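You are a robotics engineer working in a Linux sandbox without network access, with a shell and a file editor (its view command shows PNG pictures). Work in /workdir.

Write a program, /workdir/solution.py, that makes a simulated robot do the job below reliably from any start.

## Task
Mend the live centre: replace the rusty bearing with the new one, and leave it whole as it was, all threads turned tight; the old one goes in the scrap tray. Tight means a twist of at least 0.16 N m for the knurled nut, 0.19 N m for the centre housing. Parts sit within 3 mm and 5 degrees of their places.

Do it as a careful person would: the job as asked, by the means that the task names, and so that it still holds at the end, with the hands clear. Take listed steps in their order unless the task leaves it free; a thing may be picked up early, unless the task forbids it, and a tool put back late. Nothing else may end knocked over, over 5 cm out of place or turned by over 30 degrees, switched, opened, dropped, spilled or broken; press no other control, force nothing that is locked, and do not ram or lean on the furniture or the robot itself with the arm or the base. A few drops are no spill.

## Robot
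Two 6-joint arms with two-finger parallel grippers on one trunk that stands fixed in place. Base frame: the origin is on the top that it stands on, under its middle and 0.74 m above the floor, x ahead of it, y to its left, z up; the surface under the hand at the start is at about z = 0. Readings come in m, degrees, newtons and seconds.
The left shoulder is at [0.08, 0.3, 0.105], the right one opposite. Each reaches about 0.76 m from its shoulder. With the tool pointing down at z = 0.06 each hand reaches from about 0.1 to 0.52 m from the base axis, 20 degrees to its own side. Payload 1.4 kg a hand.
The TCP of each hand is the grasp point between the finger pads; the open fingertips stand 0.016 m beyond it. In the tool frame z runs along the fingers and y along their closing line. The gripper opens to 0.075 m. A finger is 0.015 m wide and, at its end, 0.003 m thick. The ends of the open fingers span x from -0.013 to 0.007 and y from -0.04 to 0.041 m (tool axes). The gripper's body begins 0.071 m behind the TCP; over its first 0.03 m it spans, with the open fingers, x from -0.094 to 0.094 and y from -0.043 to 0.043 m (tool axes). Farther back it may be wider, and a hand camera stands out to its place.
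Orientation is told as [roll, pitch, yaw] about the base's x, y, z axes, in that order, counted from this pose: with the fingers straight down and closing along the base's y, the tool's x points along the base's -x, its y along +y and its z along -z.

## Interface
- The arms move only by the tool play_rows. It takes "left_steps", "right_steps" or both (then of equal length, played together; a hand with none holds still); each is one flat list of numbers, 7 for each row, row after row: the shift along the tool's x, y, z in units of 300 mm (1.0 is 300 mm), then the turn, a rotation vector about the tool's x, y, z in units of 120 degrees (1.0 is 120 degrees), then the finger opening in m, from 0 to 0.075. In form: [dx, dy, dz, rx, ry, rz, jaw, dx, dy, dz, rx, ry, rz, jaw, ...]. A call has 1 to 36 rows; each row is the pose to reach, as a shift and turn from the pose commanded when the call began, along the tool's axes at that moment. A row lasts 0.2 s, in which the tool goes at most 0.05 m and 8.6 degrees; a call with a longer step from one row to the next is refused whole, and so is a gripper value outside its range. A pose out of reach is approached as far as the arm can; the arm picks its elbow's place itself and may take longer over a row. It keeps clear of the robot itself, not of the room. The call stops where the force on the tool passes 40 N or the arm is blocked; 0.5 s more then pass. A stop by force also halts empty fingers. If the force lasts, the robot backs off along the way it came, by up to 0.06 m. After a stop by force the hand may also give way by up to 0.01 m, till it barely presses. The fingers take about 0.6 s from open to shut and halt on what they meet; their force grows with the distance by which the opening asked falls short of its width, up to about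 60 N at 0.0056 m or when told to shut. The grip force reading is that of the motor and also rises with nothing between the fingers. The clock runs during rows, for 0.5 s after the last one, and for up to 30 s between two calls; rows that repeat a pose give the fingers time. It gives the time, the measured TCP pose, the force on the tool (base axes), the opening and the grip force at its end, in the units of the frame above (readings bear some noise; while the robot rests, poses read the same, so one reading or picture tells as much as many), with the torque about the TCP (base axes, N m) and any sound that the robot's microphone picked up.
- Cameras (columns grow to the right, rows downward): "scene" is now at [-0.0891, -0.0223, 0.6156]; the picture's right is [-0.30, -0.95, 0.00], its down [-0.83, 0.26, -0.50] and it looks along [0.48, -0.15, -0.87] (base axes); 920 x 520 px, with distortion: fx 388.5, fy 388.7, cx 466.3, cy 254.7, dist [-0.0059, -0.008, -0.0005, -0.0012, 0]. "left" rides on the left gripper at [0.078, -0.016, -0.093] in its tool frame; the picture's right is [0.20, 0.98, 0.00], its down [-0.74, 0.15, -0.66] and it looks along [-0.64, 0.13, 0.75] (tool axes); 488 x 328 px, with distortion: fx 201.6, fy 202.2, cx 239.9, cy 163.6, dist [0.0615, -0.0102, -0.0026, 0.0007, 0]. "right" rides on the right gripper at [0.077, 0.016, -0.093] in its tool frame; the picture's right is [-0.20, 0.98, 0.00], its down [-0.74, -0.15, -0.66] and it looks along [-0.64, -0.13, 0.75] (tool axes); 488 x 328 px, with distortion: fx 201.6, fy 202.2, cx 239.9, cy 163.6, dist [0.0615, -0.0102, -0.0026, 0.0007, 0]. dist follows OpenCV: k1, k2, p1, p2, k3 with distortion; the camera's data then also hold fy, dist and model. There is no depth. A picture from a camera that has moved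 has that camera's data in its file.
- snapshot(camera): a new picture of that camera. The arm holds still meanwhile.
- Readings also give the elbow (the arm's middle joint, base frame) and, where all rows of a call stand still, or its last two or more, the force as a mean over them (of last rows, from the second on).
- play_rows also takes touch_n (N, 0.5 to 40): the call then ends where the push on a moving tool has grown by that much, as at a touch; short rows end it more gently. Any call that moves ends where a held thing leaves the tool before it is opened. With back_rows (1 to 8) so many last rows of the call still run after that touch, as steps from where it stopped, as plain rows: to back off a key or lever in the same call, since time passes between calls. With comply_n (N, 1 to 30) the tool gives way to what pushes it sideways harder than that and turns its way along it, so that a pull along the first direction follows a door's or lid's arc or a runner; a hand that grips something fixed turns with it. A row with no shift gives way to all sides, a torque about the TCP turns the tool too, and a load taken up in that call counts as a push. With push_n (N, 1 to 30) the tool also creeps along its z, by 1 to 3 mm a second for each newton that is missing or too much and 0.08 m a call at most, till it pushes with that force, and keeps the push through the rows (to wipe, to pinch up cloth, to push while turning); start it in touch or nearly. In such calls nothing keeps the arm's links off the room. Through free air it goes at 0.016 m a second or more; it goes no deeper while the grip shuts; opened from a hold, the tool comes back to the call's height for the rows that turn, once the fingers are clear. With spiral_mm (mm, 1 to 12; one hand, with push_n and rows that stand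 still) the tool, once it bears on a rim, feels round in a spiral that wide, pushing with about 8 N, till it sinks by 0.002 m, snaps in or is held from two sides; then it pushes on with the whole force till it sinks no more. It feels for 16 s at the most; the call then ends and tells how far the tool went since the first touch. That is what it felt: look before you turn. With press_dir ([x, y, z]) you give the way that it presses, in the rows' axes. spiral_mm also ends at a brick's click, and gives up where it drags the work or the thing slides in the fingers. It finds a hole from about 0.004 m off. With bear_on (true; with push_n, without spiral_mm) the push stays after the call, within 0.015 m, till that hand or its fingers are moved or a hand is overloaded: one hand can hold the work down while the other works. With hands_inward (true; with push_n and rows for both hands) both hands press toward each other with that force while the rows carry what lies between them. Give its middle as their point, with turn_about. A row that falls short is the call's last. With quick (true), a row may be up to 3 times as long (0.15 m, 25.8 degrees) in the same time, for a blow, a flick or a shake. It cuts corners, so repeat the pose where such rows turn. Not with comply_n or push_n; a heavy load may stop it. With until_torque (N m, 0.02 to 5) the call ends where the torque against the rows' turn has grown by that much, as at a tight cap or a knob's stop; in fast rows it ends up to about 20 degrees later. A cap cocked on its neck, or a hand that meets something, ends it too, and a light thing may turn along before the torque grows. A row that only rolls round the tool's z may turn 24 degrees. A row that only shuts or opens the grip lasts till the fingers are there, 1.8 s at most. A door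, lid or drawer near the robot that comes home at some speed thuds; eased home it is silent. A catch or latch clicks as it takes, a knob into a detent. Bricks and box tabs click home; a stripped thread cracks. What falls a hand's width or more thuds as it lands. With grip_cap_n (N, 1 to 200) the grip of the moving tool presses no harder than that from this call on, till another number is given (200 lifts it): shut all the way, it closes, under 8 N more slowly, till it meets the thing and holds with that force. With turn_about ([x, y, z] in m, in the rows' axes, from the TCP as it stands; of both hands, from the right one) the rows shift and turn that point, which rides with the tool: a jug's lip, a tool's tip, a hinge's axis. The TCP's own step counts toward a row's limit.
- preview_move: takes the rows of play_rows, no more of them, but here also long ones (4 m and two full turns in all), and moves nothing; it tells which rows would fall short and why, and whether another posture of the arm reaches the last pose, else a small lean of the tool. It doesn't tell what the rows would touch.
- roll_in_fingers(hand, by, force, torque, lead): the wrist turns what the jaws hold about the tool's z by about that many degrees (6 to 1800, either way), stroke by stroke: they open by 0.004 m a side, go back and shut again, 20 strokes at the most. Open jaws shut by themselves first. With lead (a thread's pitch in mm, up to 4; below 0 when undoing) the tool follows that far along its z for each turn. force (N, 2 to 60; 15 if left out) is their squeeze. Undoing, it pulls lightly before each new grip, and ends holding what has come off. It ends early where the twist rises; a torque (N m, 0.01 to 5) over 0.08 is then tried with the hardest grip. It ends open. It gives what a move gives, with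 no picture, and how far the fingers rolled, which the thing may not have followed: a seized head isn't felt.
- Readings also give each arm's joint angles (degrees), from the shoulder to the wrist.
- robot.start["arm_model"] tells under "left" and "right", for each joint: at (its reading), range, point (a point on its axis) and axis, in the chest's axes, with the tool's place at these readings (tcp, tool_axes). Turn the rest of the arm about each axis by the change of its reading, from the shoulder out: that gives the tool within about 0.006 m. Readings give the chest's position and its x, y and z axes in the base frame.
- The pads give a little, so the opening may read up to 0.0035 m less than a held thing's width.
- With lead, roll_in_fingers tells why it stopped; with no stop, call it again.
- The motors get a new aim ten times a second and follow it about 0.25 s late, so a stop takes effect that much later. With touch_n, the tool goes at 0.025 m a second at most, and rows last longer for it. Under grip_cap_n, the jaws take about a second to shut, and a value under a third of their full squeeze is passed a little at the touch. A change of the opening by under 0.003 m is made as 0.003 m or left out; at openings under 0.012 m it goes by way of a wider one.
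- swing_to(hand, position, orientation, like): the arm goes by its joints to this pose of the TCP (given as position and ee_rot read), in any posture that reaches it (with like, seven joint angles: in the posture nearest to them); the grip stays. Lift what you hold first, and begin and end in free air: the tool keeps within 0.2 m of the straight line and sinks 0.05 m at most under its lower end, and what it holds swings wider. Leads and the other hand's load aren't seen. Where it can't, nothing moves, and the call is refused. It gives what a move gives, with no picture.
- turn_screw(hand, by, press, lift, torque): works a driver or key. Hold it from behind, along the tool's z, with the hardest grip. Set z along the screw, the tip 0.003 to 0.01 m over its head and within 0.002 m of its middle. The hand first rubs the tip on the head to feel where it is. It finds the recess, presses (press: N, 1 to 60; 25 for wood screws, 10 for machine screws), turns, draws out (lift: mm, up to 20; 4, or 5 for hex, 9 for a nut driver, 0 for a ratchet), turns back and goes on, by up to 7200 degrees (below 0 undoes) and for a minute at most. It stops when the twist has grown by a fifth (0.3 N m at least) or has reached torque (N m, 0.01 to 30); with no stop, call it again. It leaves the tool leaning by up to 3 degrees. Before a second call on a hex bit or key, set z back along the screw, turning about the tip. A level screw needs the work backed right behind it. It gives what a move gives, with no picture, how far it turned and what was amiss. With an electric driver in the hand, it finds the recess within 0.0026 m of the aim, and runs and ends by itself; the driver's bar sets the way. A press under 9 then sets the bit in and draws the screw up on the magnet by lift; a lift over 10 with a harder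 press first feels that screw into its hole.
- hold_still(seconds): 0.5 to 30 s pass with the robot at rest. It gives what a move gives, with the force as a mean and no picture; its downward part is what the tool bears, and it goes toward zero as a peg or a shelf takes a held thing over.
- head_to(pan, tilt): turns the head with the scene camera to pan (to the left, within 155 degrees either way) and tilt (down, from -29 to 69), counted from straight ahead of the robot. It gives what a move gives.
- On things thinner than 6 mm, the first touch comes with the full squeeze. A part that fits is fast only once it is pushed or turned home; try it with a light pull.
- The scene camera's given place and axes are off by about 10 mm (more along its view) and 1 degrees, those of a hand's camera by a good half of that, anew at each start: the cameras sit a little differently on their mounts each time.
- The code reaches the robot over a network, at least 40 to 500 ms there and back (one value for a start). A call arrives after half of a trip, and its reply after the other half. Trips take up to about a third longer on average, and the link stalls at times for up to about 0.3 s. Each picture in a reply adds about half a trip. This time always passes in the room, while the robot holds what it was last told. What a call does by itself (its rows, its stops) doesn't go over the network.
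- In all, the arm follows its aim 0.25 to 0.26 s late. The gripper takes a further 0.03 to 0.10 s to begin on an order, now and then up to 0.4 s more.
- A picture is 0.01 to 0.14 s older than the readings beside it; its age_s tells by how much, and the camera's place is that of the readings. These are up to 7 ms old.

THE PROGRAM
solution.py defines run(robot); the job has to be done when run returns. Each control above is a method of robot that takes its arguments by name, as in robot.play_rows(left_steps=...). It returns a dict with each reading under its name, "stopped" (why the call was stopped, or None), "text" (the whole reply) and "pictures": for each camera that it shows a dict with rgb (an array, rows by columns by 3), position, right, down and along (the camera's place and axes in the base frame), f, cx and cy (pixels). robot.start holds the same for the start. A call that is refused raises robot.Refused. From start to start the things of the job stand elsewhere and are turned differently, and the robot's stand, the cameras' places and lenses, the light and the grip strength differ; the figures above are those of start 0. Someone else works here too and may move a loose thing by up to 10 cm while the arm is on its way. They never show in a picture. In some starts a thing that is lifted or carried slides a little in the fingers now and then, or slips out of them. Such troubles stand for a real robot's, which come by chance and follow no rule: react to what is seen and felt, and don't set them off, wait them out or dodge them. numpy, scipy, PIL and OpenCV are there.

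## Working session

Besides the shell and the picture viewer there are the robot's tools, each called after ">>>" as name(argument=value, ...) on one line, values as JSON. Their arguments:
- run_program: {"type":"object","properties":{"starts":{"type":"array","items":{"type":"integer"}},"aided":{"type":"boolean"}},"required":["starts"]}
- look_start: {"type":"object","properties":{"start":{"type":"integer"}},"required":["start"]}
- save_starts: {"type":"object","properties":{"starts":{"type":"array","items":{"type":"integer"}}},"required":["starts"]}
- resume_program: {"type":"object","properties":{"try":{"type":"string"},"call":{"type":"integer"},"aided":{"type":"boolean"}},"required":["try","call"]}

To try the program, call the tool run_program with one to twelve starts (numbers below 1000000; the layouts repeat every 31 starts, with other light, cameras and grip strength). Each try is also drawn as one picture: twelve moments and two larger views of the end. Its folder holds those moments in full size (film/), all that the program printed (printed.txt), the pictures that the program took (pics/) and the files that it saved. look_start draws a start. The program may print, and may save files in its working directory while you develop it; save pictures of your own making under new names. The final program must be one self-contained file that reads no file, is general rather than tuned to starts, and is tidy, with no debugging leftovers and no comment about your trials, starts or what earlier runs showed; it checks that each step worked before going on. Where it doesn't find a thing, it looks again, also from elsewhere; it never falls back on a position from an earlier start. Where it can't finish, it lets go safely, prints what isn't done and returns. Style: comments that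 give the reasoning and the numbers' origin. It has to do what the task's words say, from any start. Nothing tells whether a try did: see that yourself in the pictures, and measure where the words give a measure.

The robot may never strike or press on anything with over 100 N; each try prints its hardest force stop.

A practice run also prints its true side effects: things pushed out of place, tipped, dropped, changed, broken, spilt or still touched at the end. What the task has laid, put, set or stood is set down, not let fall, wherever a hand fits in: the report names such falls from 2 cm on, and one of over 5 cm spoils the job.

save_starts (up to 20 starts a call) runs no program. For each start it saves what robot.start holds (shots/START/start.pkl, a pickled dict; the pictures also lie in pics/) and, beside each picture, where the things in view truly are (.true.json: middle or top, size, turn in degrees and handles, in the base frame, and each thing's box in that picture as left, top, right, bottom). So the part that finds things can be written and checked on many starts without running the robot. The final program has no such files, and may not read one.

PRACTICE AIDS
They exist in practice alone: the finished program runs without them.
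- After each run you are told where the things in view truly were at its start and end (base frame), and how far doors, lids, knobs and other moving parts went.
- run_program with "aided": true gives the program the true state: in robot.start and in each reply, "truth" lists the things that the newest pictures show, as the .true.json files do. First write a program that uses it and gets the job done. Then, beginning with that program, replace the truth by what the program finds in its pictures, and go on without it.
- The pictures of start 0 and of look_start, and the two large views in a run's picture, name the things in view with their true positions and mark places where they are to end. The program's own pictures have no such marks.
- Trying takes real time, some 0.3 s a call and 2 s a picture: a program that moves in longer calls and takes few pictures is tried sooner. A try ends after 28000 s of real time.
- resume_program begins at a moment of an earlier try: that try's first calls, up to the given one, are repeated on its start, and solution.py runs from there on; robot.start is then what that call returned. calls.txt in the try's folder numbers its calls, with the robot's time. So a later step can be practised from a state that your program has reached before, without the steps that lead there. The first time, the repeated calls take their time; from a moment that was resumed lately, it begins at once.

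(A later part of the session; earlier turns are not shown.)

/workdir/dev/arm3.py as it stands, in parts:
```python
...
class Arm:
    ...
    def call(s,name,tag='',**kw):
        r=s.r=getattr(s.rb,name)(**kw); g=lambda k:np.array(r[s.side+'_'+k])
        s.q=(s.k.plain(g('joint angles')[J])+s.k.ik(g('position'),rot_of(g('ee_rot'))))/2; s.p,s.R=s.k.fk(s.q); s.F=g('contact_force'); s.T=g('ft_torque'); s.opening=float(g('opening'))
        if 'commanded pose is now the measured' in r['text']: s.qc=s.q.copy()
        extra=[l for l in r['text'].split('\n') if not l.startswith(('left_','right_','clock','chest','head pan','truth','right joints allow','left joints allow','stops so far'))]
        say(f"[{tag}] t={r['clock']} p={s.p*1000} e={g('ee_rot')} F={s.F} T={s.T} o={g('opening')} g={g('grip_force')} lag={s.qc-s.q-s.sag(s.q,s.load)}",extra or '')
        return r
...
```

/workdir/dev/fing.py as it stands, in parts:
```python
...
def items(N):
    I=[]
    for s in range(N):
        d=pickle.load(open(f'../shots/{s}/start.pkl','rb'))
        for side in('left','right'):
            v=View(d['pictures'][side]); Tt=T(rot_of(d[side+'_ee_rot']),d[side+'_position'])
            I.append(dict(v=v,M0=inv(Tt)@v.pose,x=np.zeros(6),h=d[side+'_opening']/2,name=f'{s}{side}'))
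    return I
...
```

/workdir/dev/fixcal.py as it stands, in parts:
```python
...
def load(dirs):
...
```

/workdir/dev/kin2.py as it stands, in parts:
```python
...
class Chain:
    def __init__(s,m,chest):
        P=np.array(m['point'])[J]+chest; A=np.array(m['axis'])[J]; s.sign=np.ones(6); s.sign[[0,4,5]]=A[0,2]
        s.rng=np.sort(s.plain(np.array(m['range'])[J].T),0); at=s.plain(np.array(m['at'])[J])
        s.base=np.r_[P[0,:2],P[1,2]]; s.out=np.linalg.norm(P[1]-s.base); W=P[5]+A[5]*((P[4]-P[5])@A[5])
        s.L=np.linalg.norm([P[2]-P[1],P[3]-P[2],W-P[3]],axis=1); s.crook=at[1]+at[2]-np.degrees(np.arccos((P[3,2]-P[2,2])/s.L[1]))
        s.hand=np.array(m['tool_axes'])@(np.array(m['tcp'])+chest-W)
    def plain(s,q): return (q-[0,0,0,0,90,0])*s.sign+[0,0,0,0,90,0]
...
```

View /tmp/a1.png

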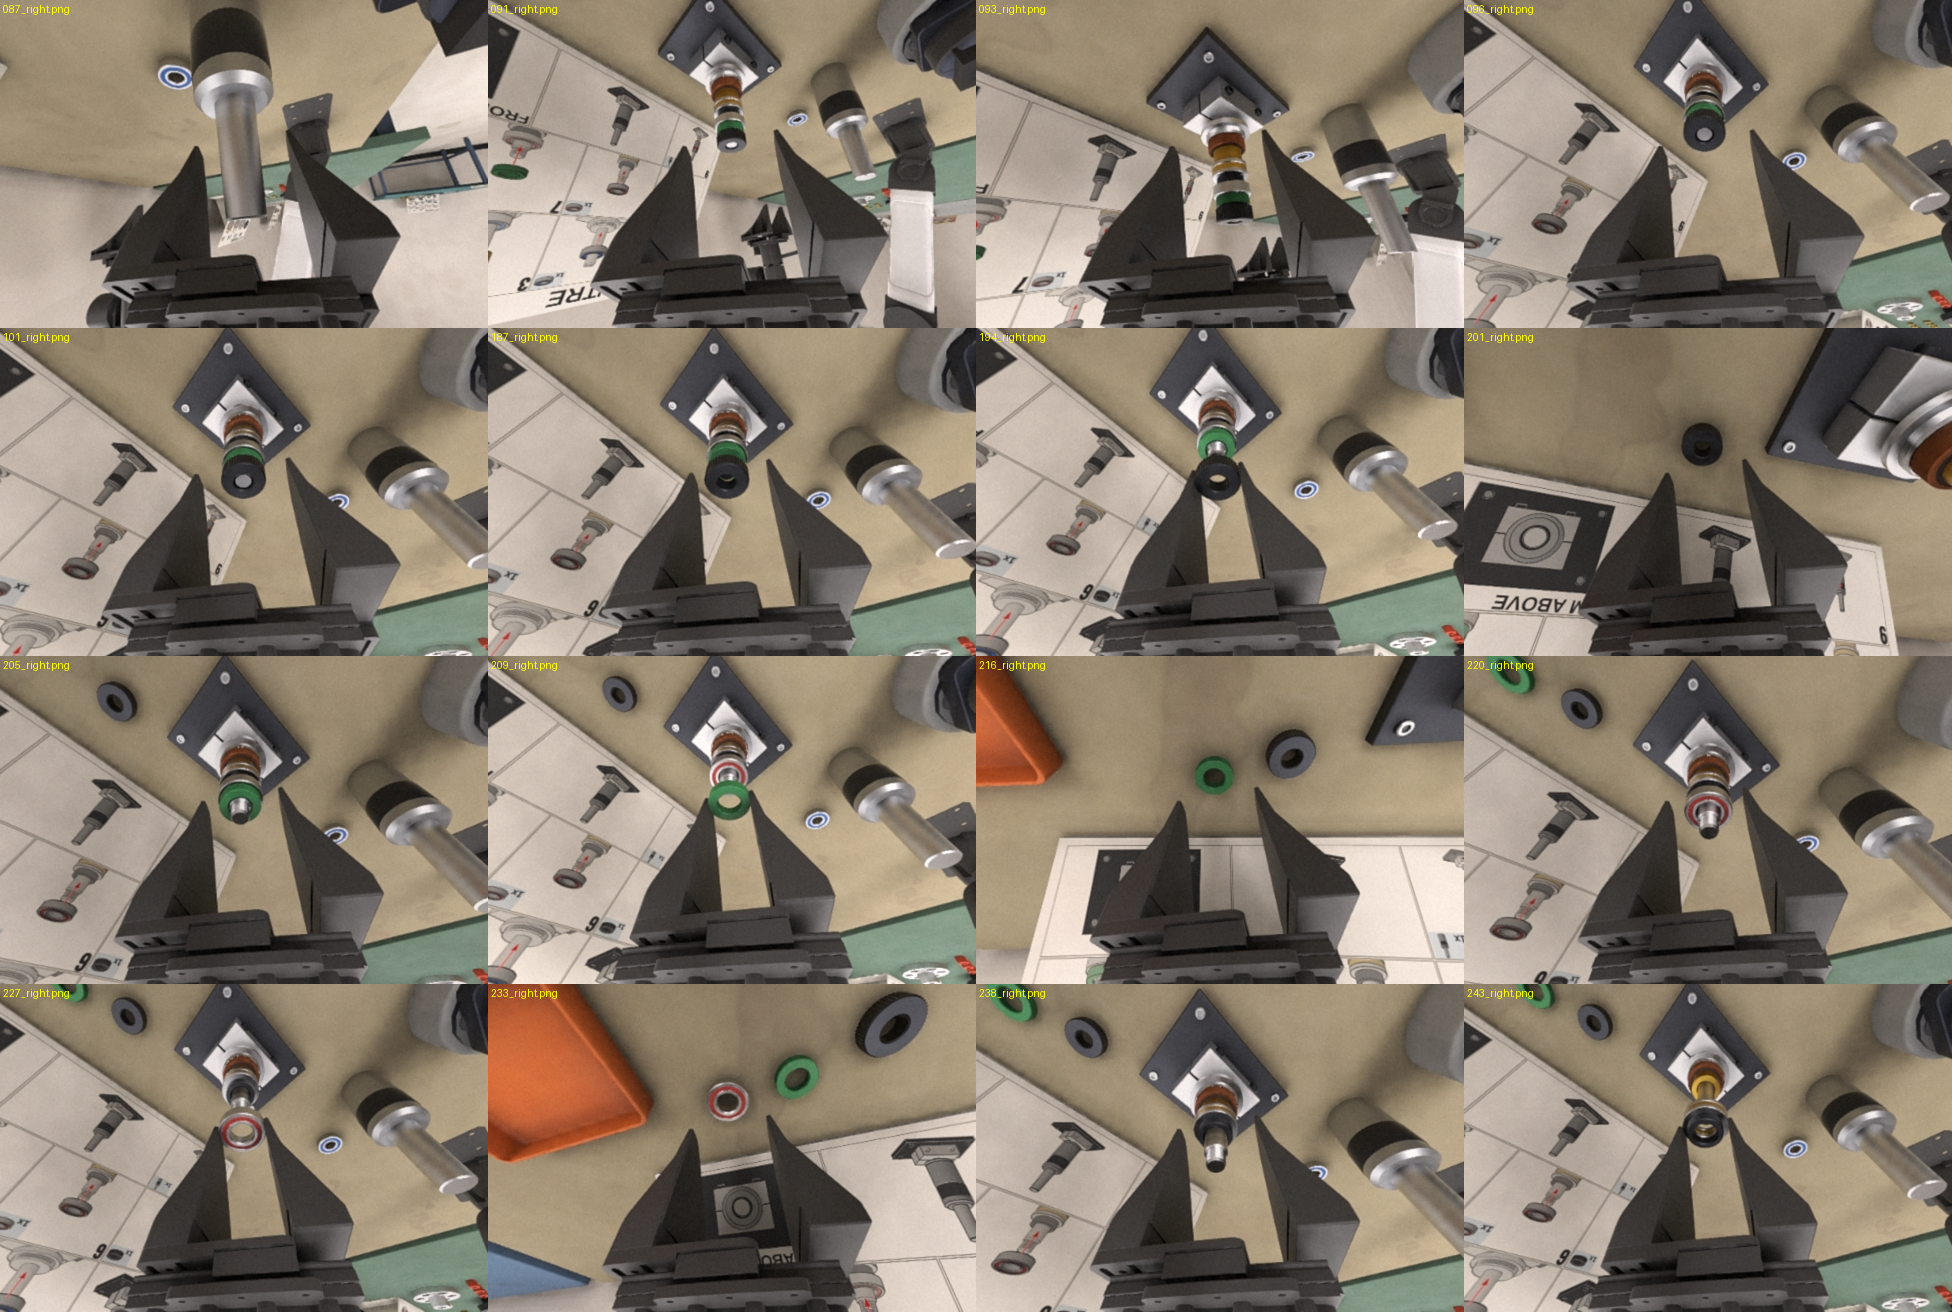

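View /tmp/a2.png

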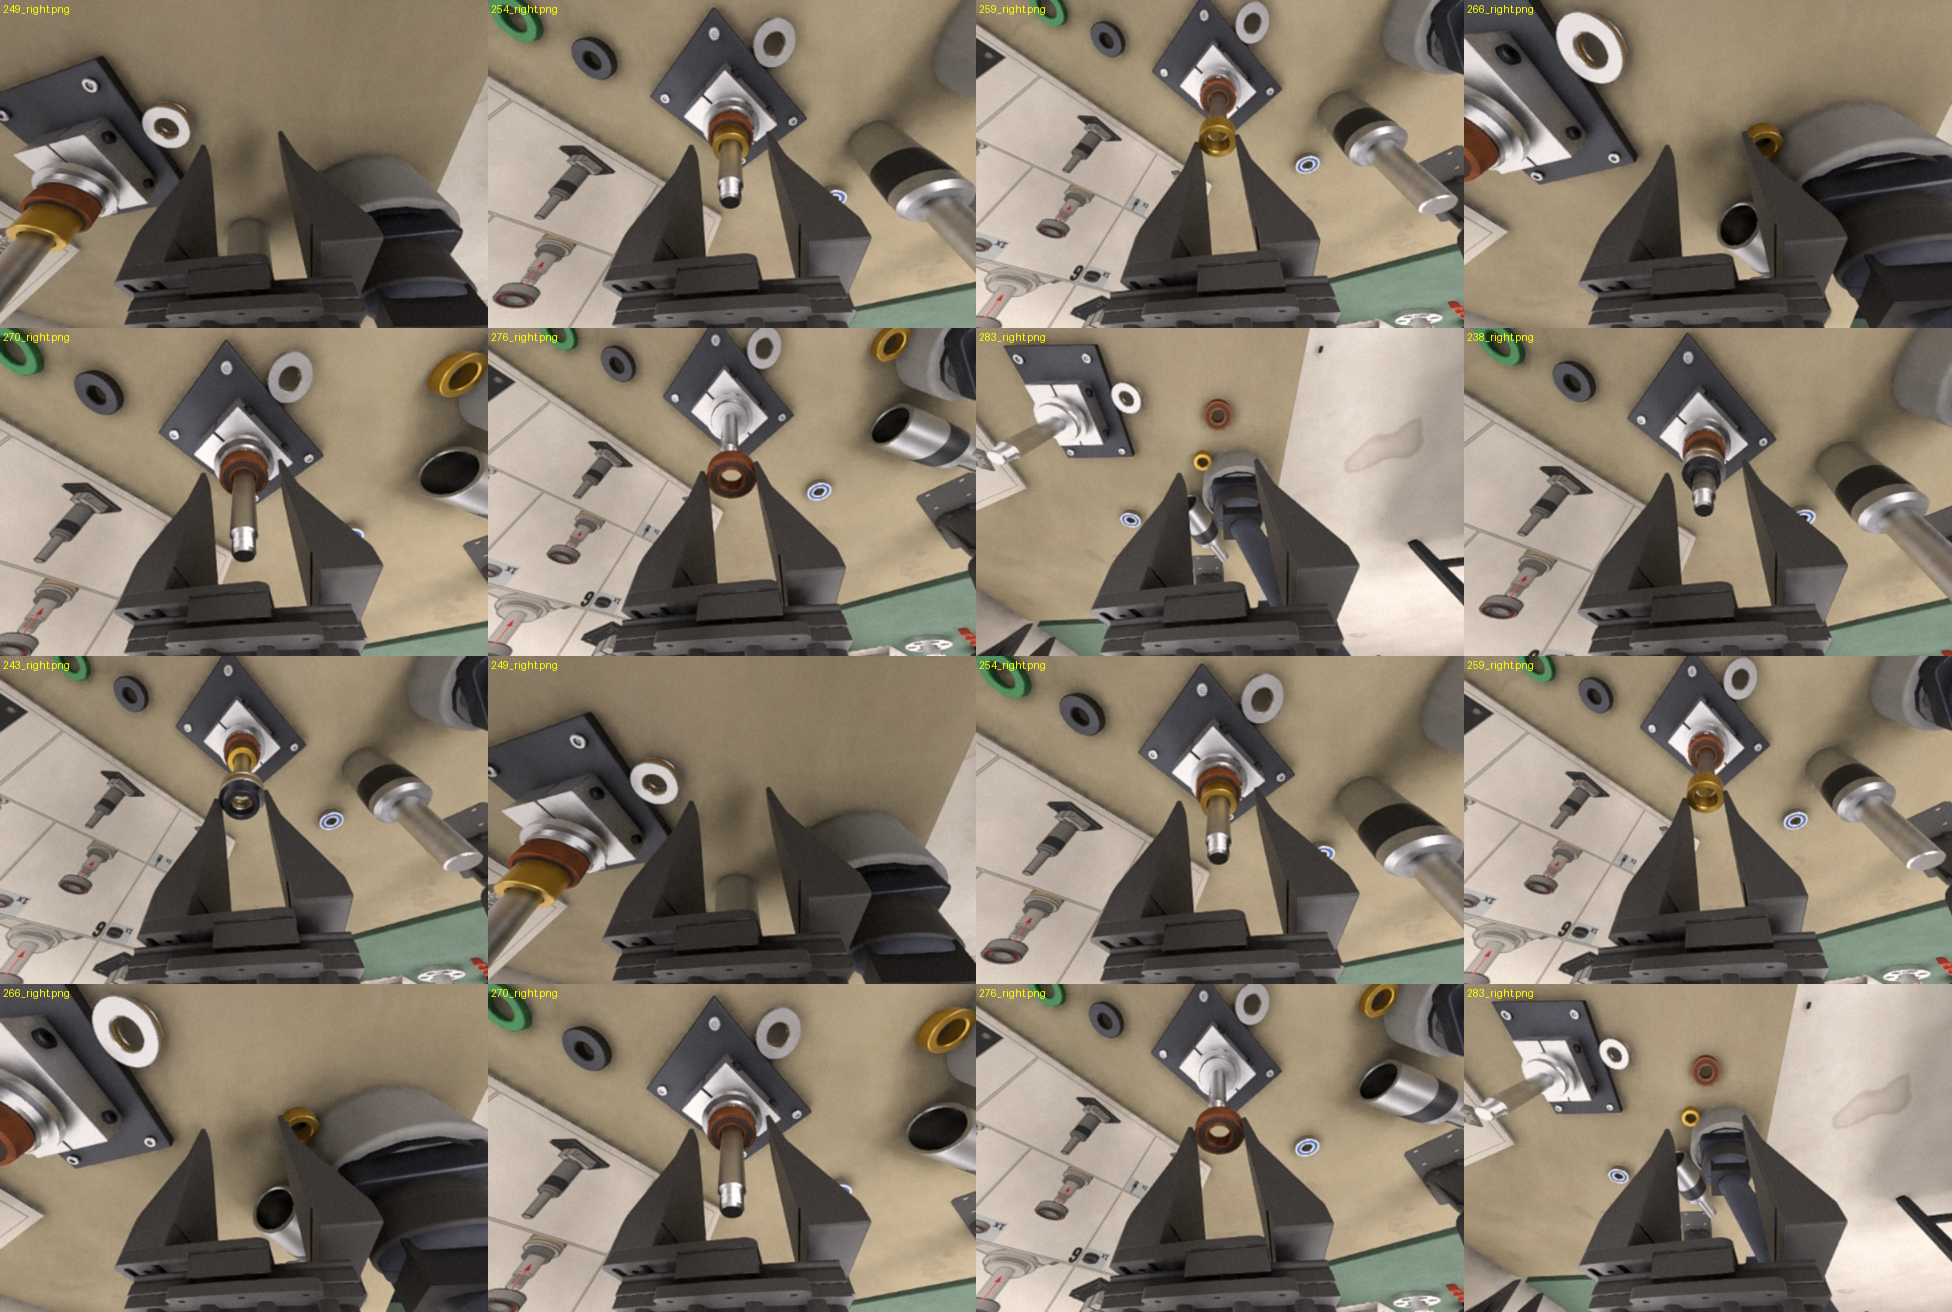

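```bash
cd /workdir; cat > /tmp/l.py <<'E'
import json,pickle,numpy as np,glob
for s in range(40):
    T={}
    for f in glob.glob(f'shots/{s}/pics/*.true.json'):
        for t in json.load(open(f))['things']: T[t['name']]=t
    S=pickle.load(open(f'shots/{s}/start.pkl','rb'))
    h=np.array(T['centre housing']['centre'][:2]); sg=1 if h[1]>0 else -1; B=np.array([.06,.3*sg]); B2=B*[1,-1]
    g=lambda n:np.array(T[n]['centre'][:2]) if n in T else np.array([np.nan]*2)
    b=g('new bearing'); t=g('scrap tray'); l=g('leaflet'); n=np.linalg.norm
    print(s,h,'bear',b,'r%.2f r2 %.2f mast %.2f'%(n(b-B),n(b-B2),n(b)),'tray',t,'r%.2f'%n(t-B),T.get('scrap tray',{}).get('yaw'),'leaf',l,T['leaflet']['yaw'],T['leaflet']['size'][0],'L',np.round(S['left_position'][:2],2),'R',np.round(S['right_position'][:2],2),[k for k in T if k not in('new bearing','centre housing','scrap','scrap tray','leaflet')] or '')
print(S['text'][:1500]); print(S.keys()); print(S['pictures']['scene'].keys())
E
python3 /tmp/l.py
```

```text
0 [ 0.14 -0.16] bear [0.106 0.034] r0.34 r2 0.27 mast 0.11 tray [ 0.15 -0.49] r0.21 -88.0 leaf [ 0.352 -0.253] -82.0 0.42 L [0.4  0.29] R [ 0.24 -0.46] 
1 [0.19 0.19] bear [0.225 0.278] r0.17 r2 0.60 mast 0.36 tray [ 0.2  -0.14] r0.46 -88.0 leaf [0.468 0.167] -84.0 0.42 L [0.31 0.29] R [ 0.4  -0.29] 
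2 [ 0.19 -0.11] bear [0.187 0.076] r0.40 r2 0.26 mast 0.20 tray [ 0.2  -0.44] r0.20 -88.0 leaf [ 0.391 -0.203] -94.0 0.42 L [0.4  0.29] R [ 0.24 -0.46] 
3 [0.19 0.09] bear [0.205 0.2  ] r0.18 r2 0.52 mast 0.29 tray [ 0.2  -0.24] r0.56 -88.0 leaf [ 0.479 -0.049] -99.0 0.42 L [0.4  0.29] R [ 0.31 -0.29] 
4 [ 0.212 -0.156] bear [ 0.029 -0.181] r0.12 r2 0.48 mast 0.18 tray [ 0.453 -0.382] r0.40 -43.0 leaf [ 0.449 -0.003] -39.0 0.42 L [0.3  0.24] R [ 0.4  -0.29] 
5 [ 0.19 -0.21] bear [0.175 0.037] r0.36 r2 0.29 mast 0.18 tray [ 0.2  -0.54] r0.28 -88.0 leaf [ 0.442 -0.198] -87.0 0.42 L [0.4  0.29] R [ 0.31 -0.29] 
6 [ 0.212 -0.156] bear [ 0.019 -0.16 ] r0.15 r2 0.46 mast 0.16 tray [ 0.453 -0.382] r0.40 -43.0 leaf [ 0.378 -0.011] -34.0 0.42 L [0.3  0.24] R [ 0.4  -0.29] 
7 [ 0.212 -0.156] bear [ 0.144 -0.199] r0.13 r2 0.51 mast 0.25 tray [ 0.453 -0.382] r0.40 -43.0 leaf [0.332 0.076] -28.0 0.42 L [0.3  0.24] R [ 0.4  -0.29] 
8 [0.19 0.09] bear [0.136 0.23 ] r0.10 r2 0.54 mast 0.27 tray [ 0.2  -0.24] r0.56 -88.0 leaf [0.456 0.195] -76.0 0.42 L [0.31 0.29] R [ 0.4  -0.29] 
9 [ 0.19 -0.06] bear [0.135 0.129] r0.44 r2 0.19 mast 0.19 tray [ 0.2  -0.39] r0.17 -88.0 leaf [ 0.419 -0.011] -94.0 0.42 L [0.4  0.29] R [ 0.4  -0.29] 
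10 [ 0.14 -0.16] bear [ 0.112 -0.075] r0.23 r2 0.38 mast 0.13 tray [ 0.15 -0.49] r0.21 -88.0 leaf [ 0.355 -0.071] -87.0 0.42 L [0.4  0.29] R [ 0.29 -0.37] 
11 [ 0.14 -0.16] bear [ 0.157 -0.045] r0.27 r2 0.36 mast 0.16 tray [ 0.15 -0.49] r0.21 -88.0 leaf [ 0.431 -0.144] -94.0 0.42 L [0.4  0.29] R [ 0.31 -0.29] 
12 [ 0.19 -0.16] bear [ 0.287 -0.085] r0.31 r2 0.45 mast 0.30 tray [ 0.2  -0.49] r0.24 -88.0 leaf [ 0.448 -0.104] -88.0 0.42 L [0.4  0.29] R [ 0.31 -0.29] 
13 [ 0.19 -0.21] bear [ 0.259 -0.177] r0.23 r2 0.52 mast 0.31 tray [ 0.2  -0.54] r0.28 -88.0 leaf [ 0.465 -0.127] -100.0 0.42 L [0.4  0.29] R [ 0.31 -0.29] 
14 [0.19 0.09] bear [0.081 0.091] r0.21 r2 0.39 mast 0.12 tray [ 0.2  -0.24] r0.56 -88.0 leaf [0.444 0.205] -70.0 0.42 L [0.3  0.24] R [ 0.4  -0.29] 
15 [ 0.14 -0.11] bear [ 0.174 -0.03 ] r0.29 r2 0.35 mast 0.18 tray [ 0.15 -0.44] r0.17 -88.0 leaf [ 0.409 -0.234] -87.0 0.42 L [0.4  0.29] R [ 0.31 -0.29] 
16 [ 0.19 -0.06] bear [0.227 0.175] r0.50 r2 0.21 mast 0.29 tray [ 0.2  -0.39] r0.17 -88.0 leaf [0.38  0.065] -90.0 0.42 L [0.3  0.24] R [ 0.4  -0.29] 
17 [ 0.14 -0.16] bear [ 0.226 -0.168] r0.21 r2 0.50 mast 0.28 tray [ 0.15 -0.49] r0.21 -88.0 leaf [ 0.404 -0.039] -82.0 0.42 L [0.4  0.29] R [ 0.31 -0.29] 
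18 [ 0.19 -0.06] bear [0.125 0.155] r0.46 r2 0.16 mast 0.20 tray [ 0.2  -0.39] r0.17 -88.0 leaf [0.363 0.042] -92.0 0.42 L [0.41 0.29] R [ 0.4  -0.29] 
19 [ 0.212 -0.156] bear [ 0.01  -0.108] r0.20 r2 0.41 mast 0.11 tray [ 0.453 -0.382] r0.40 -43.0 leaf [0.306 0.046] -43.0 0.42 L [0.3  0.24] R [ 0.4  -0.29] 
20 [0.19 0.19] bear [0.302 0.153] r0.28 r2 0.51 mast 0.34 tray [ 0.2  -0.14] r0.46 -88.0 leaf [0.475 0.208] -79.0 0.42 L [0.31 0.29] R [ 0.4  -0.29] 
21 [0.19 0.09] bear [0.19  0.204] r0.16 r2 0.52 mast 0.28 tray [ 0.2  -0.24] r0.56 -88.0 leaf [0.418 0.112] -91.0 0.42 L [0.31 0.29] R [ 0.4  -0.29] 
22 [0.19 0.19] bear [0.137 0.081] r0.23 r2 0.39 mast 0.16 tray [ 0.2  -0.14] r0.46 -88.0 leaf [0.438 0.245] -107.0 0.42 L [0.31 0.29] R [ 0.4  -0.29] 
23 [ 0.14 -0.16] bear [nan nan] rnan r2 nan mast nan tray [ 0.15 -0.49] r0.21 -88.0 leaf [ 0.44  -0.192] -98.0 0.42 L [0.4  0.29] R [ 0.31 -0.29] 
24 [ 0.19 -0.11] bear [0.238 0.222] r0.55 r2 0.19 mast 0.33 tray [ 0.2  -0.44] r0.20 -88.0 leaf [ 0.389 -0.031] -91.0 0.42 L [0.4  0.29] R [ 0.3  -0.37] 
25 [ 0.19 -0.11] bear [0.209 0.073] r0.40 r2 0.27 mast 0.22 tray [ 0.2  -0.44] r0.20 -88.0 leaf [ 0.409 -0.004] -77.0 0.42 L [0.4  0.29] R [ 0.4  -0.29] 
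26 [0.19 0.09] bear [0.132 0.174] r0.15 r2 0.48 mast 0.22 tray [ 0.2  -0.24] r0.56 -88.0 leaf [0.419 0.011] -99.0 0.42 L [0.4  0.29] R [ 0.4  -0.29] 
27 [ 0.19 -0.11] bear [0.167 0.083] r0.40 r2 0.24 mast 0.19 tray [ 0.2  -0.44] r0.20 -88.0 leaf [ 0.45 -0.21] -84.0 0.42 L [0.4  0.29] R [ 0.31 -0.29] 
28 [0.19 0.09] bear [0.074 0.163] r0.14 r2 0.46 mast 0.18 tray [ 0.2  -0.24] r0.56 -88.0 leaf [0.414 0.129] -102.0 0.42 L [0.31 0.29] R [ 0.4  -0.29] 
29 [ 0.19 -0.11] bear [0.198 0.084] r0.41 r2 0.26 mast 0.22 tray [ 0.2  -0.44] r0.20 -88.0 leaf [ 0.409 -0.015] -78.0 0.42 L [0.4  0.29] R [ 0.4  -0.29] 
30 [ 0.141 -0.085] bear [ 0.066 -0.137] r0.16 r2 0.44 mast 0.15 tray [ 0.382 -0.311] r0.32 -43.0 leaf [0.254 0.074] -31.0 0.42 L [0.3  0.24] R [ 0.4  -0.29] 
31 [ 0.14 -0.16] bear [0.106 0.034] r0.34 r2 0.27 mast 0.11 tray [ 0.15 -0.49] r0.21 -88.0 leaf [ 0.352 -0.253] -82.0 0.42 L [0.4  0.29] R [ 0.24 -0.46] 
32 [0.19 0.19] bear [0.225 0.278] r0.17 r2 0.60 mast 0.36 tray [ 0.2  -0.14] r0.46 -88.0 leaf [0.468 0.167] -84.0 0.42 L [0.31 0.29] R [ 0.4  -0.29] 
33 [ 0.19 -0.11] bear [0.187 0.076] r0.40 r2 0.26 mast 0.20 tray [ 0.2  -0.44] r0.20 -88.0 leaf [ 0.391 -0.203] -94.0 0.42 L [0.4  0.29] R [ 0.24 -0.46] 
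34 [0.19 0.09] bear [0.205 0.2  ] r0.18 r2 0.52 mast 0.29 tray [ 0.2  -0.24] r0.56 -88.0 leaf [ 0.479 -0.049] -99.0 0.42 L [0.4  0.29] R [ 0.31 -0.29] 
35 [ 0.212 -0.156] bear [ 0.029 -0.181] r0.12 r2 0.48 mast 0.18 tray [ 0.453 -0.382] r0.40 -43.0 leaf [ 0.449 -0.003] -39.0 0.42 L [0.3  0.24] R [ 0.4  -0.29] 
36 [ 0.19 -0.21] bear [0.175 0.037] r0.36 r2 0.29 mast 0.18 tray [ 0.2  -0.54] r0.28 -88.0 leaf [ 0.442 -0.198] -87.0 0.42 L [0.4  0.29] R [ 0.31 -0.29] 
37 [ 0.212 -0.156] bear [ 0.019 -0.16 ] r0.15 r2 0.46 mast 0.16 tray [ 0.453 -0.382] r0.40 -43.0 leaf [ 0.378 -0.011] -34.0 0.42 L [0.3  0.24] R [ 0.4  -0.29] 
38 [ 0.212 -0.156] bear [ 0.144 -0.199] r0.13 r2 0.51 mast 0.25 tray [ 0.453 -0.382] r0.40 -43.0 leaf [0.332 0.076] -28.0 0.42 L [0.3  0.24] R [ 0.4  -0.29] 
39 [0.19 0.09] bear [0.136 0.23 ] r0.10 r2 0.54 mast 0.27 tray [ 0.2  -0.24] r0.56 -88.0 leaf [0.456 0.195] -76.0 0.42 L [0.31 0.29] R [ 0.4  -0.29] 
clock: 0.0
left_position: [0.3087, 0.292, 0.1252]
left_ee_rot: [-1.4, -0.4, 0.4]
left_contact_force: [-1.0, -0.5, -0.1]
left_ft_torque: [-0.02, -0.01, 0.0]
left_opening: 0.0749
left_grip_force: 0.0
left_joint angles: [0.7, 4.0, 0.0, 100.3, 75.2, 88.6, 1.1]
left_elbow: [0.099, 0.299, 0.368]
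right_position: [0.3998, -0.2925, 0.1229]
right_ee_rot: [1.0, 0.3, -0.3]
right_contact_force: [0.0, -0.4, 0.2]
right_ft_torque: [0.0, -0.02, 0.0]
right_opening: 0.0749
right_grip_force: 0.1
right_joint angles: [0.7, 25.5, 0.0, 73.8, 81.0, 89.0, 1.0]
right_elbow: [0.194, -0.2981, 0.3431]
chest position: [0.0001, -0.0001, 0.1049]
chest axes: [[1.0, 0.0, 0.0], [0.0, 1.0, 0.0], [0.0, 0.0, 1.0]]
head pan, tilt: [-3.5, 63.2]
dict_keys(['stopped', 'text', 'clock', 'left_position', 'left_ee_rot', 'left_contact_force', 'left_ft_torque', 'left_opening', 'left_grip_force', 'left_joint angles', 'left_elbow', 'right_position', 'right_ee_rot', 'right_contact_force', 'right_ft_torque', 'right_opening', 'right_grip_force', 'right_joint angles', 'right_elbow', 'chest position', 'chest axes', 'head pan, tilt', 'pictures', 'arm_model'])
dict_keys(['position', 'right', 'down', 'along', 'f', 'cx', 'cy', 'fy', 'dist', 'model', 'age_s', 'rgb'])
```

```bash
mkdir -p /workdir/dev/src; cd /workdir/dev/src
cat > a_geometry.py <<'E'
"""Mend the live centre: strip it down to the rusty bearing, swap that, and build it up again.

The head camera lays out the table.  One arm does the job, steered by its hand camera: each look
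at the fixture corrects the arm's joint offsets, and each loose part is looked at before it is
taken.  Lengths are in m, angles in degrees, unless a comment says otherwise.  A "pose" is
[x, y, z, yaw, tilt] of the TCP; a positive tilt leans the fingers away from the hand camera.
"""
from dataclasses import dataclass

import cv2
import numpy as np
from scipy.spatial.transform import Rotation

UP = np.array([0.0, 0.0, 1.0])
TOOL_DOWN = np.diag([-1.0, 1.0, -1.0])      # the tool's axes where ee_rot reads zero
RANDOM = np.random.default_rng(0)


class Trouble(Exception):
    """A step did not work out."""


# ---------------------------------------------------------------- geometry

def sind(a):
    return np.sin(np.radians(a))


def cosd(a):
    return np.cos(np.radians(a))


def atand(y, x):
    return np.degrees(np.arctan2(y, x))


def wrap(a):
    return (a + 180) % 360 - 180


def norm(v):
    return np.linalg.norm(v, axis=-1)


def stack(*columns):
    return np.stack(np.broadcast_arrays(*columns), -1).astype(float)


def lattice(*axes):
    """All combinations of the given values, one to a row."""
    return stack(*np.meshgrid(*axes, indexing="ij")).reshape(-1, len(axes))


def about(axis, angle):
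    """Rotation matrices about x (0), y (1) or z (2)."""
    i, j = (axis + 1) % 3, (axis + 2) % 3
    R = np.zeros(np.shape(angle) + (3, 3))
    R[..., axis, axis] = 1
    R[..., i, i] = R[..., j, j] = cosd(angle)
    R[..., j, i] = sind(angle)
    R[..., i, j] = -sind(angle)
    return R


def frame(p, R=np.eye(3)):
    M = np.zeros(np.broadcast_shapes(np.shape(p)[:-1], R.shape[:-2]) + (4, 4))
    M[..., :3, :3], M[..., :3, 3], M[..., 3, 3] = R, p, 1
    return M


def inverse(M):
    return np.linalg.inv(M)


def apply(M, points):
    return points @ np.swapaxes(M[..., :3, :3], -1, -2) + M[..., None, :3, 3]


def nudge(x):
    """The frame of a shift and a rotation vector (radians)."""
    return frame(x[..., :3], Rotation.from_rotvec(x[..., 3:]).as_matrix())


def nudge_of(M):
    return np.concatenate([M[..., :3, 3], Rotation.from_matrix(M[..., :3, :3]).as_rotvec()], -1)


def tool_frame(pose):
    return frame(pose[..., :3], about(2, pose[..., 3]) @ about(1, -pose[..., 4]) @ TOOL_DOWN)


def moved(pose, by=(0, 0, 0), yaw=0):
    return pose + np.r_[by, yaw, 0]


class Chain:
    """Closed-form kinematics of one arm, from robot.start["arm_model"].

    Joints 2 to 4 bend in the upright plane that joint 1 turns; 5 and 6 cross in the wrist.
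    The left arm's angles are mirrored so that one set of formulas serves both.
    """
    REAL = [0, 1, 3, 4, 5, 6]               # the third of the seven readings is no joint
    MIDDLE = np.array([0, 0, 0, 0, 90, 0])

    def __init__(self, model, chest):
        points = np.array(model["point"])[self.REAL] + chest
        axes = np.array(model["axis"])[self.REAL]
        self.sign = np.where([1, 0, 0, 0, 1, 1], axes[0, 2], 1)
        self.limits = np.sort(self.mirror(np.array(model["range"])[self.REAL].T), 0)
        wrist = points[5] + axes[5] * ((points[4] - points[5]) @ axes[5])
        self.base = np.r_[points[0, :2], points[1, 2]]
        self.out = norm(points[1] - self.base)
        self.links = norm(np.diff([*points[1:4], wrist], axis=0))
        at = self.mirror(np.array(model["at"])[self.REAL])
        forearm = points[3] - points[2]
        self.crook = at[1] + at[2] - atand(norm(forearm[:2]), forearm[2])
        self.hand = np.array(model["tool_axes"]) @ (np.array(model["tcp"]) + chest - wrist)

    def mirror(self, q):
        return (q - self.MIDDLE) * self.sign + self.MIDDLE

    def skeleton(self, q):
        """Shoulder, elbow, end of the forearm and wrist."""
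        lean = np.cumsum(q[..., 1:4], -1) - [0, self.crook, 0]
        sums = np.triu(np.ones((4, 4)))[1:] * self.links[:, None]
        r = self.out + sind(lean) @ sums
        return self.base + stack(r * cosd(q[..., :1]), r * sind(q[..., :1]), cosd(lean) @ sums)

    def forward(self, q):
        R = (about(2, q[..., 0]) @ about(1, q[..., 1:4].sum(-1) - 180) @ about(0, 90 - q[..., 4])
             @ about(2, -q[..., 5]) @ TOOL_DOWN)
        return frame(self.skeleton(q)[..., 3, :] + R @ self.hand, R)

    def joints(self, M):
        """The elbow-up angles for these tool frames; a stretched arm where they are too far."""
        upper, fore, last = self.links
        wrist = M[..., :3, 3] - M[..., :3, :3] @ self.hand - self.base
        turn = atand(wrist[..., 1], wrist[..., 0])
        R = about(2, -turn) @ M[..., :3, :3] @ TOOL_DOWN
        lean = 180 + atand(R[..., 0, 2], R[..., 2, 2])
        r = norm(wrist[..., :2]) - self.out - last * sind(lean)
        z = wrist[..., 2] - last * cosd(lean)
        bend = np.degrees(np.arccos(np.clip((r * r + z * z - upper ** 2 - fore ** 2) / (2 * upper * fore), -1, 1)))
        shoulder = atand(r, z) - atand(fore * sind(bend), upper + fore * cosd(bend))
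        return stack(turn, shoulder, bend + self.crook, lean - shoulder - bend - self.crook,
                     90 + np.degrees(np.arcsin(R[..., 1, 2])), -atand(R[..., 1, 0], R[..., 1, 1]))
E
cd /workdir; cat > /tmp/t.py <<'E'
import sys,pickle; sys.path.insert(0,'/workdir/dev/src')
from a_geometry import *
np.set_printoptions(precision=3,suppress=True,linewidth=200)
for s in (0,1):
  S=pickle.load(open(f'shots/{s}/start.pkl','rb'))
  for side in('left','right'):
    k=Chain(S['arm_model'][side],np.array(S['chest position'])); q=k.mirror(np.array(S[side+'_joint angles'])[k.REAL]); M=k.forward(q)
    print(M[:3,3],S[side+'_position'],k.joints(M)-q,k.crook,k.hand,k.skeleton(q)[1],S[side+'_elbow'],k.limits.T.tolist())
# max height at tilt
for r in(0.16,0.2,0.27,0.35):
  for t in(0,5,10,20,30,45):
    z=np.arange(0.05,0.5,0.001); q=k.joints(tool_frame(stack(k.base[0]+r,k.base[1],z,0,t))); ok=(q[:,3]<86)
    print(r,t,z[ok].max().round(3),q[ok][-1].round(0),end=' | ')
  print()
E
python3 /tmp/t.py
```

```text
[0.399 0.293 0.119] [0.3989, 0.2929, 0.1183] [ 0.  0. -0.  0.  0.  0.] 13.760907524030031 [ 0.044 -0.     0.166] [0.191 0.299 0.345] [0.191, 0.299, 0.345] [[-173.0, 148.0], [-88.0, 118.0], [2.0, 175.0], [-88.0, 88.0], [2.0, 178.0], [-118.0, 118.0]]
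[ 0.238 -0.46   0.124] [0.2383, -0.4597, 0.1249] [-0.  0.  0.  0.  0.  0.] 13.779660563837368 [0.044 0.    0.166] [ 0.078 -0.314  0.369] [0.079, -0.3139, 0.369] [[-148.0, 173.0], [-88.0, 118.0], [2.0, 175.0], [-88.0, 88.0], [2.0, 178.0], [-118.0, 118.0]]
[0.307 0.292 0.118] [0.3069, 0.2925, 0.118] [ 0.  0.  0. -0.  0.  0.] 13.768600852796325 [0.044 0.    0.166] [0.098 0.299 0.369] [0.0991, 0.3, 0.3678] [[-173.0, 148.0], [-88.0, 118.0], [2.0, 175.0], [-88.0, 88.0], [2.0, 178.0], [-118.0, 118.0]]
[ 0.4   -0.293  0.122] [0.4006, -0.2924, 0.1222] [ 0.  0. -0.  0.  0.  0.] 13.755371167249336 [ 0.044 -0.     0.166] [ 0.194 -0.299  0.343] [0.194, -0.2991, 0.3429] [[-148.0, 173.0], [-88.0, 118.0], [2.0, 175.0], [-88.0, 88.0], [2.0, 178.0], [-118.0, 118.0]]
0.16 0 0.163 [  0. -14. 108.  86.  90.   0.] | 0.16 5 0.177 [  0. -18. 107.  86.  90.   0.] | 0.16 10 0.192 [  0. -21. 105.  86.  90.   0.] | 0.16 20 0.224 [  0. -27. 101.  86.  90.   0.] | 0.16 30 0.262 [  0. -31.  95.  86.  90.   0.] | 0.16 45 0.331 [  0. -33.  82.  86.  90.   0.] | 
0.2 0 0.17 [ 0. -5. 99. 86. 90.  0.] | 0.2 5 0.186 [ 0. -9. 98. 86. 90.  0.] | 0.2 10 0.204 [  0. -12.  96.  86.  90.   0.] | 0.2 20 0.241 [  0. -18.  92.  86.  90.   0.] | 0.2 30 0.282 [  0. -21.  85.  86.  90.   0.] | 0.2 45 0.352 [  0. -23.  73.  86.  90.   0.] | 
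0.27 0 0.167 [ 0. 10. 84. 86. 90.  0.] | 0.27 5 0.188 [ 0.  6. 83. 86. 90.  0.] | 0.27 10 0.209 [ 0.  3. 81. 86. 90.  0.] | 0.27 20 0.253 [ 0. -2. 76. 86. 90.  0.] | 0.27 30 0.299 [ 0. -6. 70. 86. 90.  0.] | 0.27 45 0.371 [ 0. -8. 57. 86. 90.  0.] | 
0.35 0 0.139 [ 0. 28. 66. 86. 90.  0.] | 0.35 5 0.166 [ 0. 24. 65. 86. 90.  0.] | 0.35 10 0.192 [ 0. 21. 63. 86. 90.  0.] | 0.35 20 0.243 [ 0. 15. 59. 86. 90.  0.] | 0.35 30 0.294 [ 0. 12. 53. 86. 90.  0.] | 0.35 45 0.37 [ 0. 10. 39. 86. 90.  0.] | 
```

```bash
cd /workdir/dev/src
cat > b_arm.py <<'E'
from a_geometry import *


# ---------------------------------------------------------------- one arm

class Arm:
    """Moves one arm along poses, making up for its soft joints.

    The motors' readings differ from the truth by `error`: six joint offsets and a shift of the
    base against the head camera's map.  Looks at the fixture estimate it (a Kalman filter with
    the covariance `doubt`).
    """
    # A joint gives way by its torque over STIFFNESS (N m / rad), and friction leaves it short of
    # its aim by SHORTFALL (going up, going down).  Both are ratios of aims to readings.
    STIFFNESS = np.array([80, 80, 80, 10, 10, 10.0])
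    SHORTFALL = np.array([[0.4, 1.0, 0.9, 1.1, 0.85, 0.9], [-0.4, -1.2, -1.0, -1.1, -0.85, -0.9]])
    FIRST_DOUBT = np.array([1.5, 1.5, 1.5, 2.5, 2.5, 2.5, 0.012, 0.012])    # "2 to 6 degrees" in all
    DRIFT = np.array([0.1, 0.15, 0.15, 0.3, 0.3, 0.6, 0.0003, 0.0003])      # backlash between looks

    def __init__(self, robot, side):
        self.robot, self.side = robot, side
        self.chain = Chain(robot.start["arm_model"][side], np.array(robot.start["chest position"]))
        self.error, self.doubt = np.zeros(8), np.diag(self.FIRST_DOUBT ** 2)
        self.shortfall = self.SHORTFALL.copy()
        self.load = 0.0                     # weight in the fingers, N
        self.held = self.grasp = None       # the part in the fingers, and its frame in the tool's
        self.camera = None                  # the hand camera's frame in the tool's
        self.read(robot.start)
        self.jaw, self.aim = min(self.opening, 0.075), None

    def read(self, reply):
        def reading(name):
            return np.array(reply[f"{self.side}_{name}"], float)
        R = Rotation.from_euler("xyz", reading("ee_rot"), degrees=True).as_matrix() @ TOOL_DOWN
        # The angles and the pose are rounded separately, so their mean is finer than either.
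        self.q = (self.chain.mirror(reading("joint angles")[Chain.REAL])
                  + self.chain.joints(frame(reading("position"), R))) / 2
        self.opening, self.squeeze = float(reading("opening")), float(reading("grip_force"))
        self.force, self.twist = reading("contact_force"), abs(reading("ft_torque")[2])

    def true_frame(self, error):
        M = self.chain.forward(self.q + error[..., :6])
        M[..., :2, 3] += error[..., 6:]
        return M

    @property
    def tool(self):
        return self.true_frame(self.error)

    @property
    def base(self):
        return self.chain.base[:2] + self.error[6:]

    @property
    def pose(self):
        M = self.tool
        return np.r_[M[:3, 3], atand(-M[0, 1], M[1, 1]), atand(-M[2, 0], -M[2, 2])]

    def bearing_to(self, point):
        return atand(point[..., 1] - self.base[1], point[..., 0] - self.base[0])

    def joints(self, poses):
        """The readings at these poses.  Up high joint 4 runs out, and the tool tilts as it must."""
        poses = poses - np.r_[self.error[6:], 0, 0, 0]
        for _ in range(5):
            q = self.chain.joints(tool_frame(poses)) - self.error[:6]
            excess = np.clip(q[..., 3] - self.chain.limits[1, 3] + 2.5, 0, 25)
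            if excess.max() < 0.3:
                break
            poses[..., 4] += excess
        return q

    def sag(self, q, load):
        z = self.chain.forward(q + np.r_[np.zeros((1, 6)), 0.01 * np.eye(6)])[:, 2, 3]
        return np.degrees(load * (z[1:] - z[0]) / np.radians(0.01) / self.STIFFNESS)

    def play(self, aims, jaws, **options):
        """Sends joint aims as rows; tells whether they ran to their end."""
        M = self.chain.forward(np.r_[[self.aim], aims])
        steps = nudge_of(inverse(M[:-1]) @ M[1:])
        # Quick rows may be 0.15 m and 25.8 degrees long.
        parts = np.maximum(norm(steps[:, :3]) / 0.12, norm(steps[:, 3:]) / np.radians(25)).astype(int) + 1
        aims = np.vstack([np.linspace(a, b, n + 1)[1:] for a, b, n in zip([self.aim, *aims], aims, parts)])
        jaws = np.repeat(np.broadcast_to(jaws, len(parts)), parts)
        for first in range(0, len(aims), 36):
            some = slice(first, first + 36)
            rows = nudge_of(inverse(self.chain.forward(self.aim)) @ self.chain.forward(aims[some]))
            rows = np.c_[rows[:, :3] / 0.3, rows[:, 3:] / np.radians(120), jaws[some]]
            reply = self.robot.play_rows(**{self.side + "_steps": rows.ravel().tolist()}, quick=True, **options)
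            self.read(reply)
            self.aim, self.jaw = aims[some][-1], jaws[some][-1]
            if "commanded pose is now the measured" in reply["text"]:
                self.aim = self.q
            elif reply["stopped"] or "as far as the arm can" in reply["text"]:
                self.anchor()
            else:
                continue
            return False
        return True

    def anchor(self):
        """Rows count from the commanded pose; this makes it known by commanding the present one."""
        self.aim = np.clip(self.q + self.sag(self.q, self.load), *self.chain.limits)
        M, like = self.chain.forward(self.aim), np.zeros(7)
        like[Chain.REAL] = self.chain.mirror(self.aim)
        angles = Rotation.from_matrix(M[:3, :3] @ TOOL_DOWN).as_euler("xyz", degrees=True)
        self.read(self.robot.swing_to(hand=self.side, position=M[:3, 3].tolist(),
                                      orientation=angles.tolist(), like=like.tolist()))

    def follow(self, poses, jaw=None, rest=0, load=None, **options):
        """One row to a pose, and `rest` more at the last; each joint is led by its shortfall."""
        def band(q, weight):                # friction grows with the load on shoulder and elbow
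            return self.shortfall + np.outer([0.4, -0.4], np.abs(self.sag(q, weight)) * [0, 1, 1, 0, 0, 0])
        if self.aim is None:
            self.anchor()
        load = self.load if load is None else load
        lead = np.clip(self.aim - self.q - self.sag(self.q, self.load), *band(self.q, self.load)[::-1])
        goals, last, way, aims = self.joints(np.array(poses)), self.q.copy(), np.zeros(6), []
        for q in goals:
            going = np.abs(q - last) > 0.06
            way[going], last[going] = np.sign(q - last)[going], q[going]
            up, down = band(q, load)
            aims.append(q + np.select([way > 0, way < 0], [up, down], lead) + self.sag(q, load))
        self.load, self.way, self.miss = load, way, None
        aims = np.clip(aims, self.chain.limits[0] + 0.2, self.chain.limits[1] - 0.2)
        jaws = np.broadcast_to(self.jaw if jaw is None else jaw, len(aims))
        rows = np.minimum(np.arange(len(aims) + rest), len(aims) - 1)
        done = self.play(aims[rows], jaws[rows], **options)
        self.miss = goals[-1] - self.q
        return done

    def line(self, pose, step=0.02, **options):
        here = self.pose
        change = pose - here
        change[3] = wrap(change[3])
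        n = int(max(norm(change[:3]) / step, norm(change[3:]) / 12)) + 1
        shares = np.r_[np.arange(1, n), [n - 0.25] * (n > 1), n] / n    # a short last row ends gently
        return self.follow(here + shares[:, None] * change, **options)

    def settle(self, pose, within=0.001, **options):
        """Goes to a pose in free air exactly, learning the joints' shortfall on the way."""
        for _ in range(3):
            if self.line(pose, rest=2, **options):
                for j in np.flatnonzero(self.way):
                    self.shortfall[int(self.way[j] < 0), j] += 0.5 * np.clip(self.miss[j], -0.6, 0.6)
                self.shortfall = np.clip(self.shortfall, self.SHORTFALL - 0.7, self.SHORTFALL + 0.7)
            if norm(self.pose[:3] - pose[:3]) < within:
                break

    def grip(self, jaw, force=200):
        self.play([self.aim], jaw, grip_cap_n=force)

    def correct(self, seen, spread):
        """Takes in that the world's origin was seen shifted by `seen`, a nudge with that covariance."""
        raise NotImplementedError
E
cat > c_space.py <<'E'
from b_arm import *


# ---------------------------------------------------------------- keeping clear

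# Balls [x, y, z, radius] in the tool frame that cover the half-open fingers, the gripper's body,
# the camera and the wrist (from the robot's description and the hand camera's view of them).
TIPS = np.array([[-0.002, y, 0.009, 0.008] for y in (-0.027, 0.027)])
HAND = np.array([[x, side * y, z, r] for side in (-1, 1) for x, y, z, r in [
    (-0.010, 0.028, -0.010, 0.016), (-0.030, 0.028, -0.035, 0.020), (-0.005, 0.033, -0.040, 0.016),
    (-0.068, 0.022, -0.088, 0.028), (-0.030, 0.022, -0.088, 0.028), (0.005, 0.022, -0.088, 0.028),
    (0.083, 0.014, -0.102, 0.030)]]
    + [[0.035, 0, -0.125, 0.030], [-0.044, 0, -0.135, 0.040], [-0.044, 0, -0.166, 0.040]])
LINK_RADIUS = 0.038
AMPLE = 0.03                                # more room than this is not sought


def block(at, half=(0, 0), radius=0.0, top=0.0, yaw=0.0, lean=0.0):
    """An obstacle: an upright box with rounded sides, whose y faces may lean in."""
    return np.array([at[0], at[1], yaw, *half, radius, top, lean])


def distances(points, blocks):
    """From each point (last axis but one) to each block (last axis)."""
    x, y, yaw, half_x, half_y, radius, top, lean = np.array(blocks, np.float32).T
    points = points.astype(np.float32)
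    dx, dy, z = points[..., :1] - x, points[..., 1:2] - y, points[..., 2:]
    u = np.abs(dx * cosd(yaw) + dy * sind(yaw)) - half_x
    v = (np.abs(dy * cosd(yaw) - dx * sind(yaw)) - half_y) * cosd(lean) + z * sind(lean)
    beside = np.hypot(np.maximum(u, 0), np.maximum(v, 0)) - radius
    return np.hypot(np.maximum(beside, 0), np.maximum(z - top, 0))


def clearance(arm, poses, blocks, carrying=True):
    """The least room round the arm at each pose; below zero where it cannot be taken."""
    readings = arm.joints(poses)
    q, shift = readings + arm.error[:6], np.r_[arm.error[6:], 0]
    M, bones = arm.chain.forward(q), arm.chain.skeleton(q) + shift
    balls = [HAND, TIPS]
    if carrying and arm.held:
        balls.append(np.c_[apply(arm.grasp, arm.held.balls[:, :3]), arm.held.balls[:, 3]])
    balls = np.vstack(balls)
    centres = apply(M, balls[:, :3]) + shift
    # The robot refuses poses that bring the hand near its own pedestal or upper arm.
    hand, radii = centres[..., :len(HAND) + len(TIPS), :], balls[:len(HAND) + len(TIPS), 3]
    shoulder, upper = bones[..., :1, :], bones[..., 1:2, :] - bones[..., :1, :]
    along = np.clip(((hand - shoulder) * upper).sum(-1, keepdims=True) / arm.chain.links[0] ** 2, 0, 1)
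    own = np.minimum(norm(hand - shoulder - along * upper) - 0.046,
                     distances(hand, [block(arm.base, radius=0.052, top=0.09)])[..., 0]) - radii
    mix = [[.5, .5, 0, 0], [.25, .75, 0, 0], [0, 1, 0, 0], [0, .75, .25, 0], [0, .5, .5, 0], [0, .25, .75, 0], [0, 0, 1, 0]]
    centres = np.concatenate([centres, mix @ bones], -2)
    room = distances(centres, blocks).min(-1) - np.r_[balls[:, 3], [LINK_RADIUS] * len(mix)]
    over_table = (centres[..., 2] - np.r_[balls[:, 3], [LINK_RADIUS] * len(mix)])[..., 6:len(HAND)] + 0
    reachable = ((readings > arm.chain.limits[0] + 1.5) & (readings < arm.chain.limits[1] - 1.5)).all(-1)
    reachable &= q[..., 2] > arm.chain.crook + 15       # a straight elbow has no control of height
    return np.where(reachable, np.minimum.reduce([room.min(-1), own.min(-1), over_table.min(-1)]), -1)
E
cd /workdir; cat > /tmp/t.py <<'E'
import sys,pickle; sys.path.insert(0,'/workdir/dev/src')
from c_space import *
np.set_printoptions(precision=3,suppress=True,linewidth=200)
class R: pass
rb=R(); rb.start=pickle.load(open('shots/0/start.pkl','rb')); a=Arm(rb,'right')
far=[block((5,5))]
ref={(0,0):'.165/.157/.138/.107',(0,30):'.157/.150/.132/.093',(0,60):'.115/.122/.117/.108/.102',(0,90):'.128/.131/.123/.113/.113',(10,0):'.186/.177/.163/.129',(25,0):'.201/.207/.199/.177/.106',(25,30):'.173/.182/.168/.143',(25,60):'.14',(35,0):'.199/.213/.216/.205/.162',(35,30):'.203/.182/.188/.164',(35,60):'.144',(-15,0):'',(-30,0):'',(-15,60):'',(-30,60):''}
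r=np.arange(0.3,0.05,-0.001)
for (t,y),s in ref.items():
    o=[]
    for z in(0.017,0.045,0.07,0.1,0.135):
        c=clearance(a,stack(.06+r,-.3,z,y,t),far); k=np.argmax(c<0); o.append(r[k] if (c<0).any() else 0)
    print(t,y,np.array(o),s)
E
python3 /tmp/t.py
```

```text
0 0 [0.176 0.171 0.164 0.151 0.131] .165/.157/.138/.107
0 30 [0.166 0.159 0.151 0.136 0.114] .157/.150/.132/.093
0 60 [0.114 0.108 0.104 0.097 0.096] .115/.122/.117/.108/.102
0 90 [0.113 0.11  0.113 0.108 0.123] .128/.131/.123/.113/.113
10 0 [0.193 0.189 0.18  0.165 0.141] .186/.177/.163/.129
25 0 [0.206 0.212 0.209 0.193 0.164] .201/.207/.199/.177/.106
25 30 [0.182 0.19  0.186 0.165 0.121] .173/.182/.168/.143
25 60 [0.129 0.127 0.115 0.104 0.112] .14
35 0 [0.207 0.217 0.22  0.214 0.186] .199/.213/.216/.205/.162
35 30 [0.18  0.19  0.195 0.186 0.147] .203/.182/.188/.164
35 60 [0.13  0.132 0.123 0.108 0.132] .144
-15 0 [0.15  0.149 0.145 0.137 0.127] 
-30 0 [0.129 0.132 0.132 0.131 0.126] 
-15 60 [0.112 0.106 0.099 0.095 0.114] 
-30 60 [0.115 0.113 0.108 0.101 0.154] 
```

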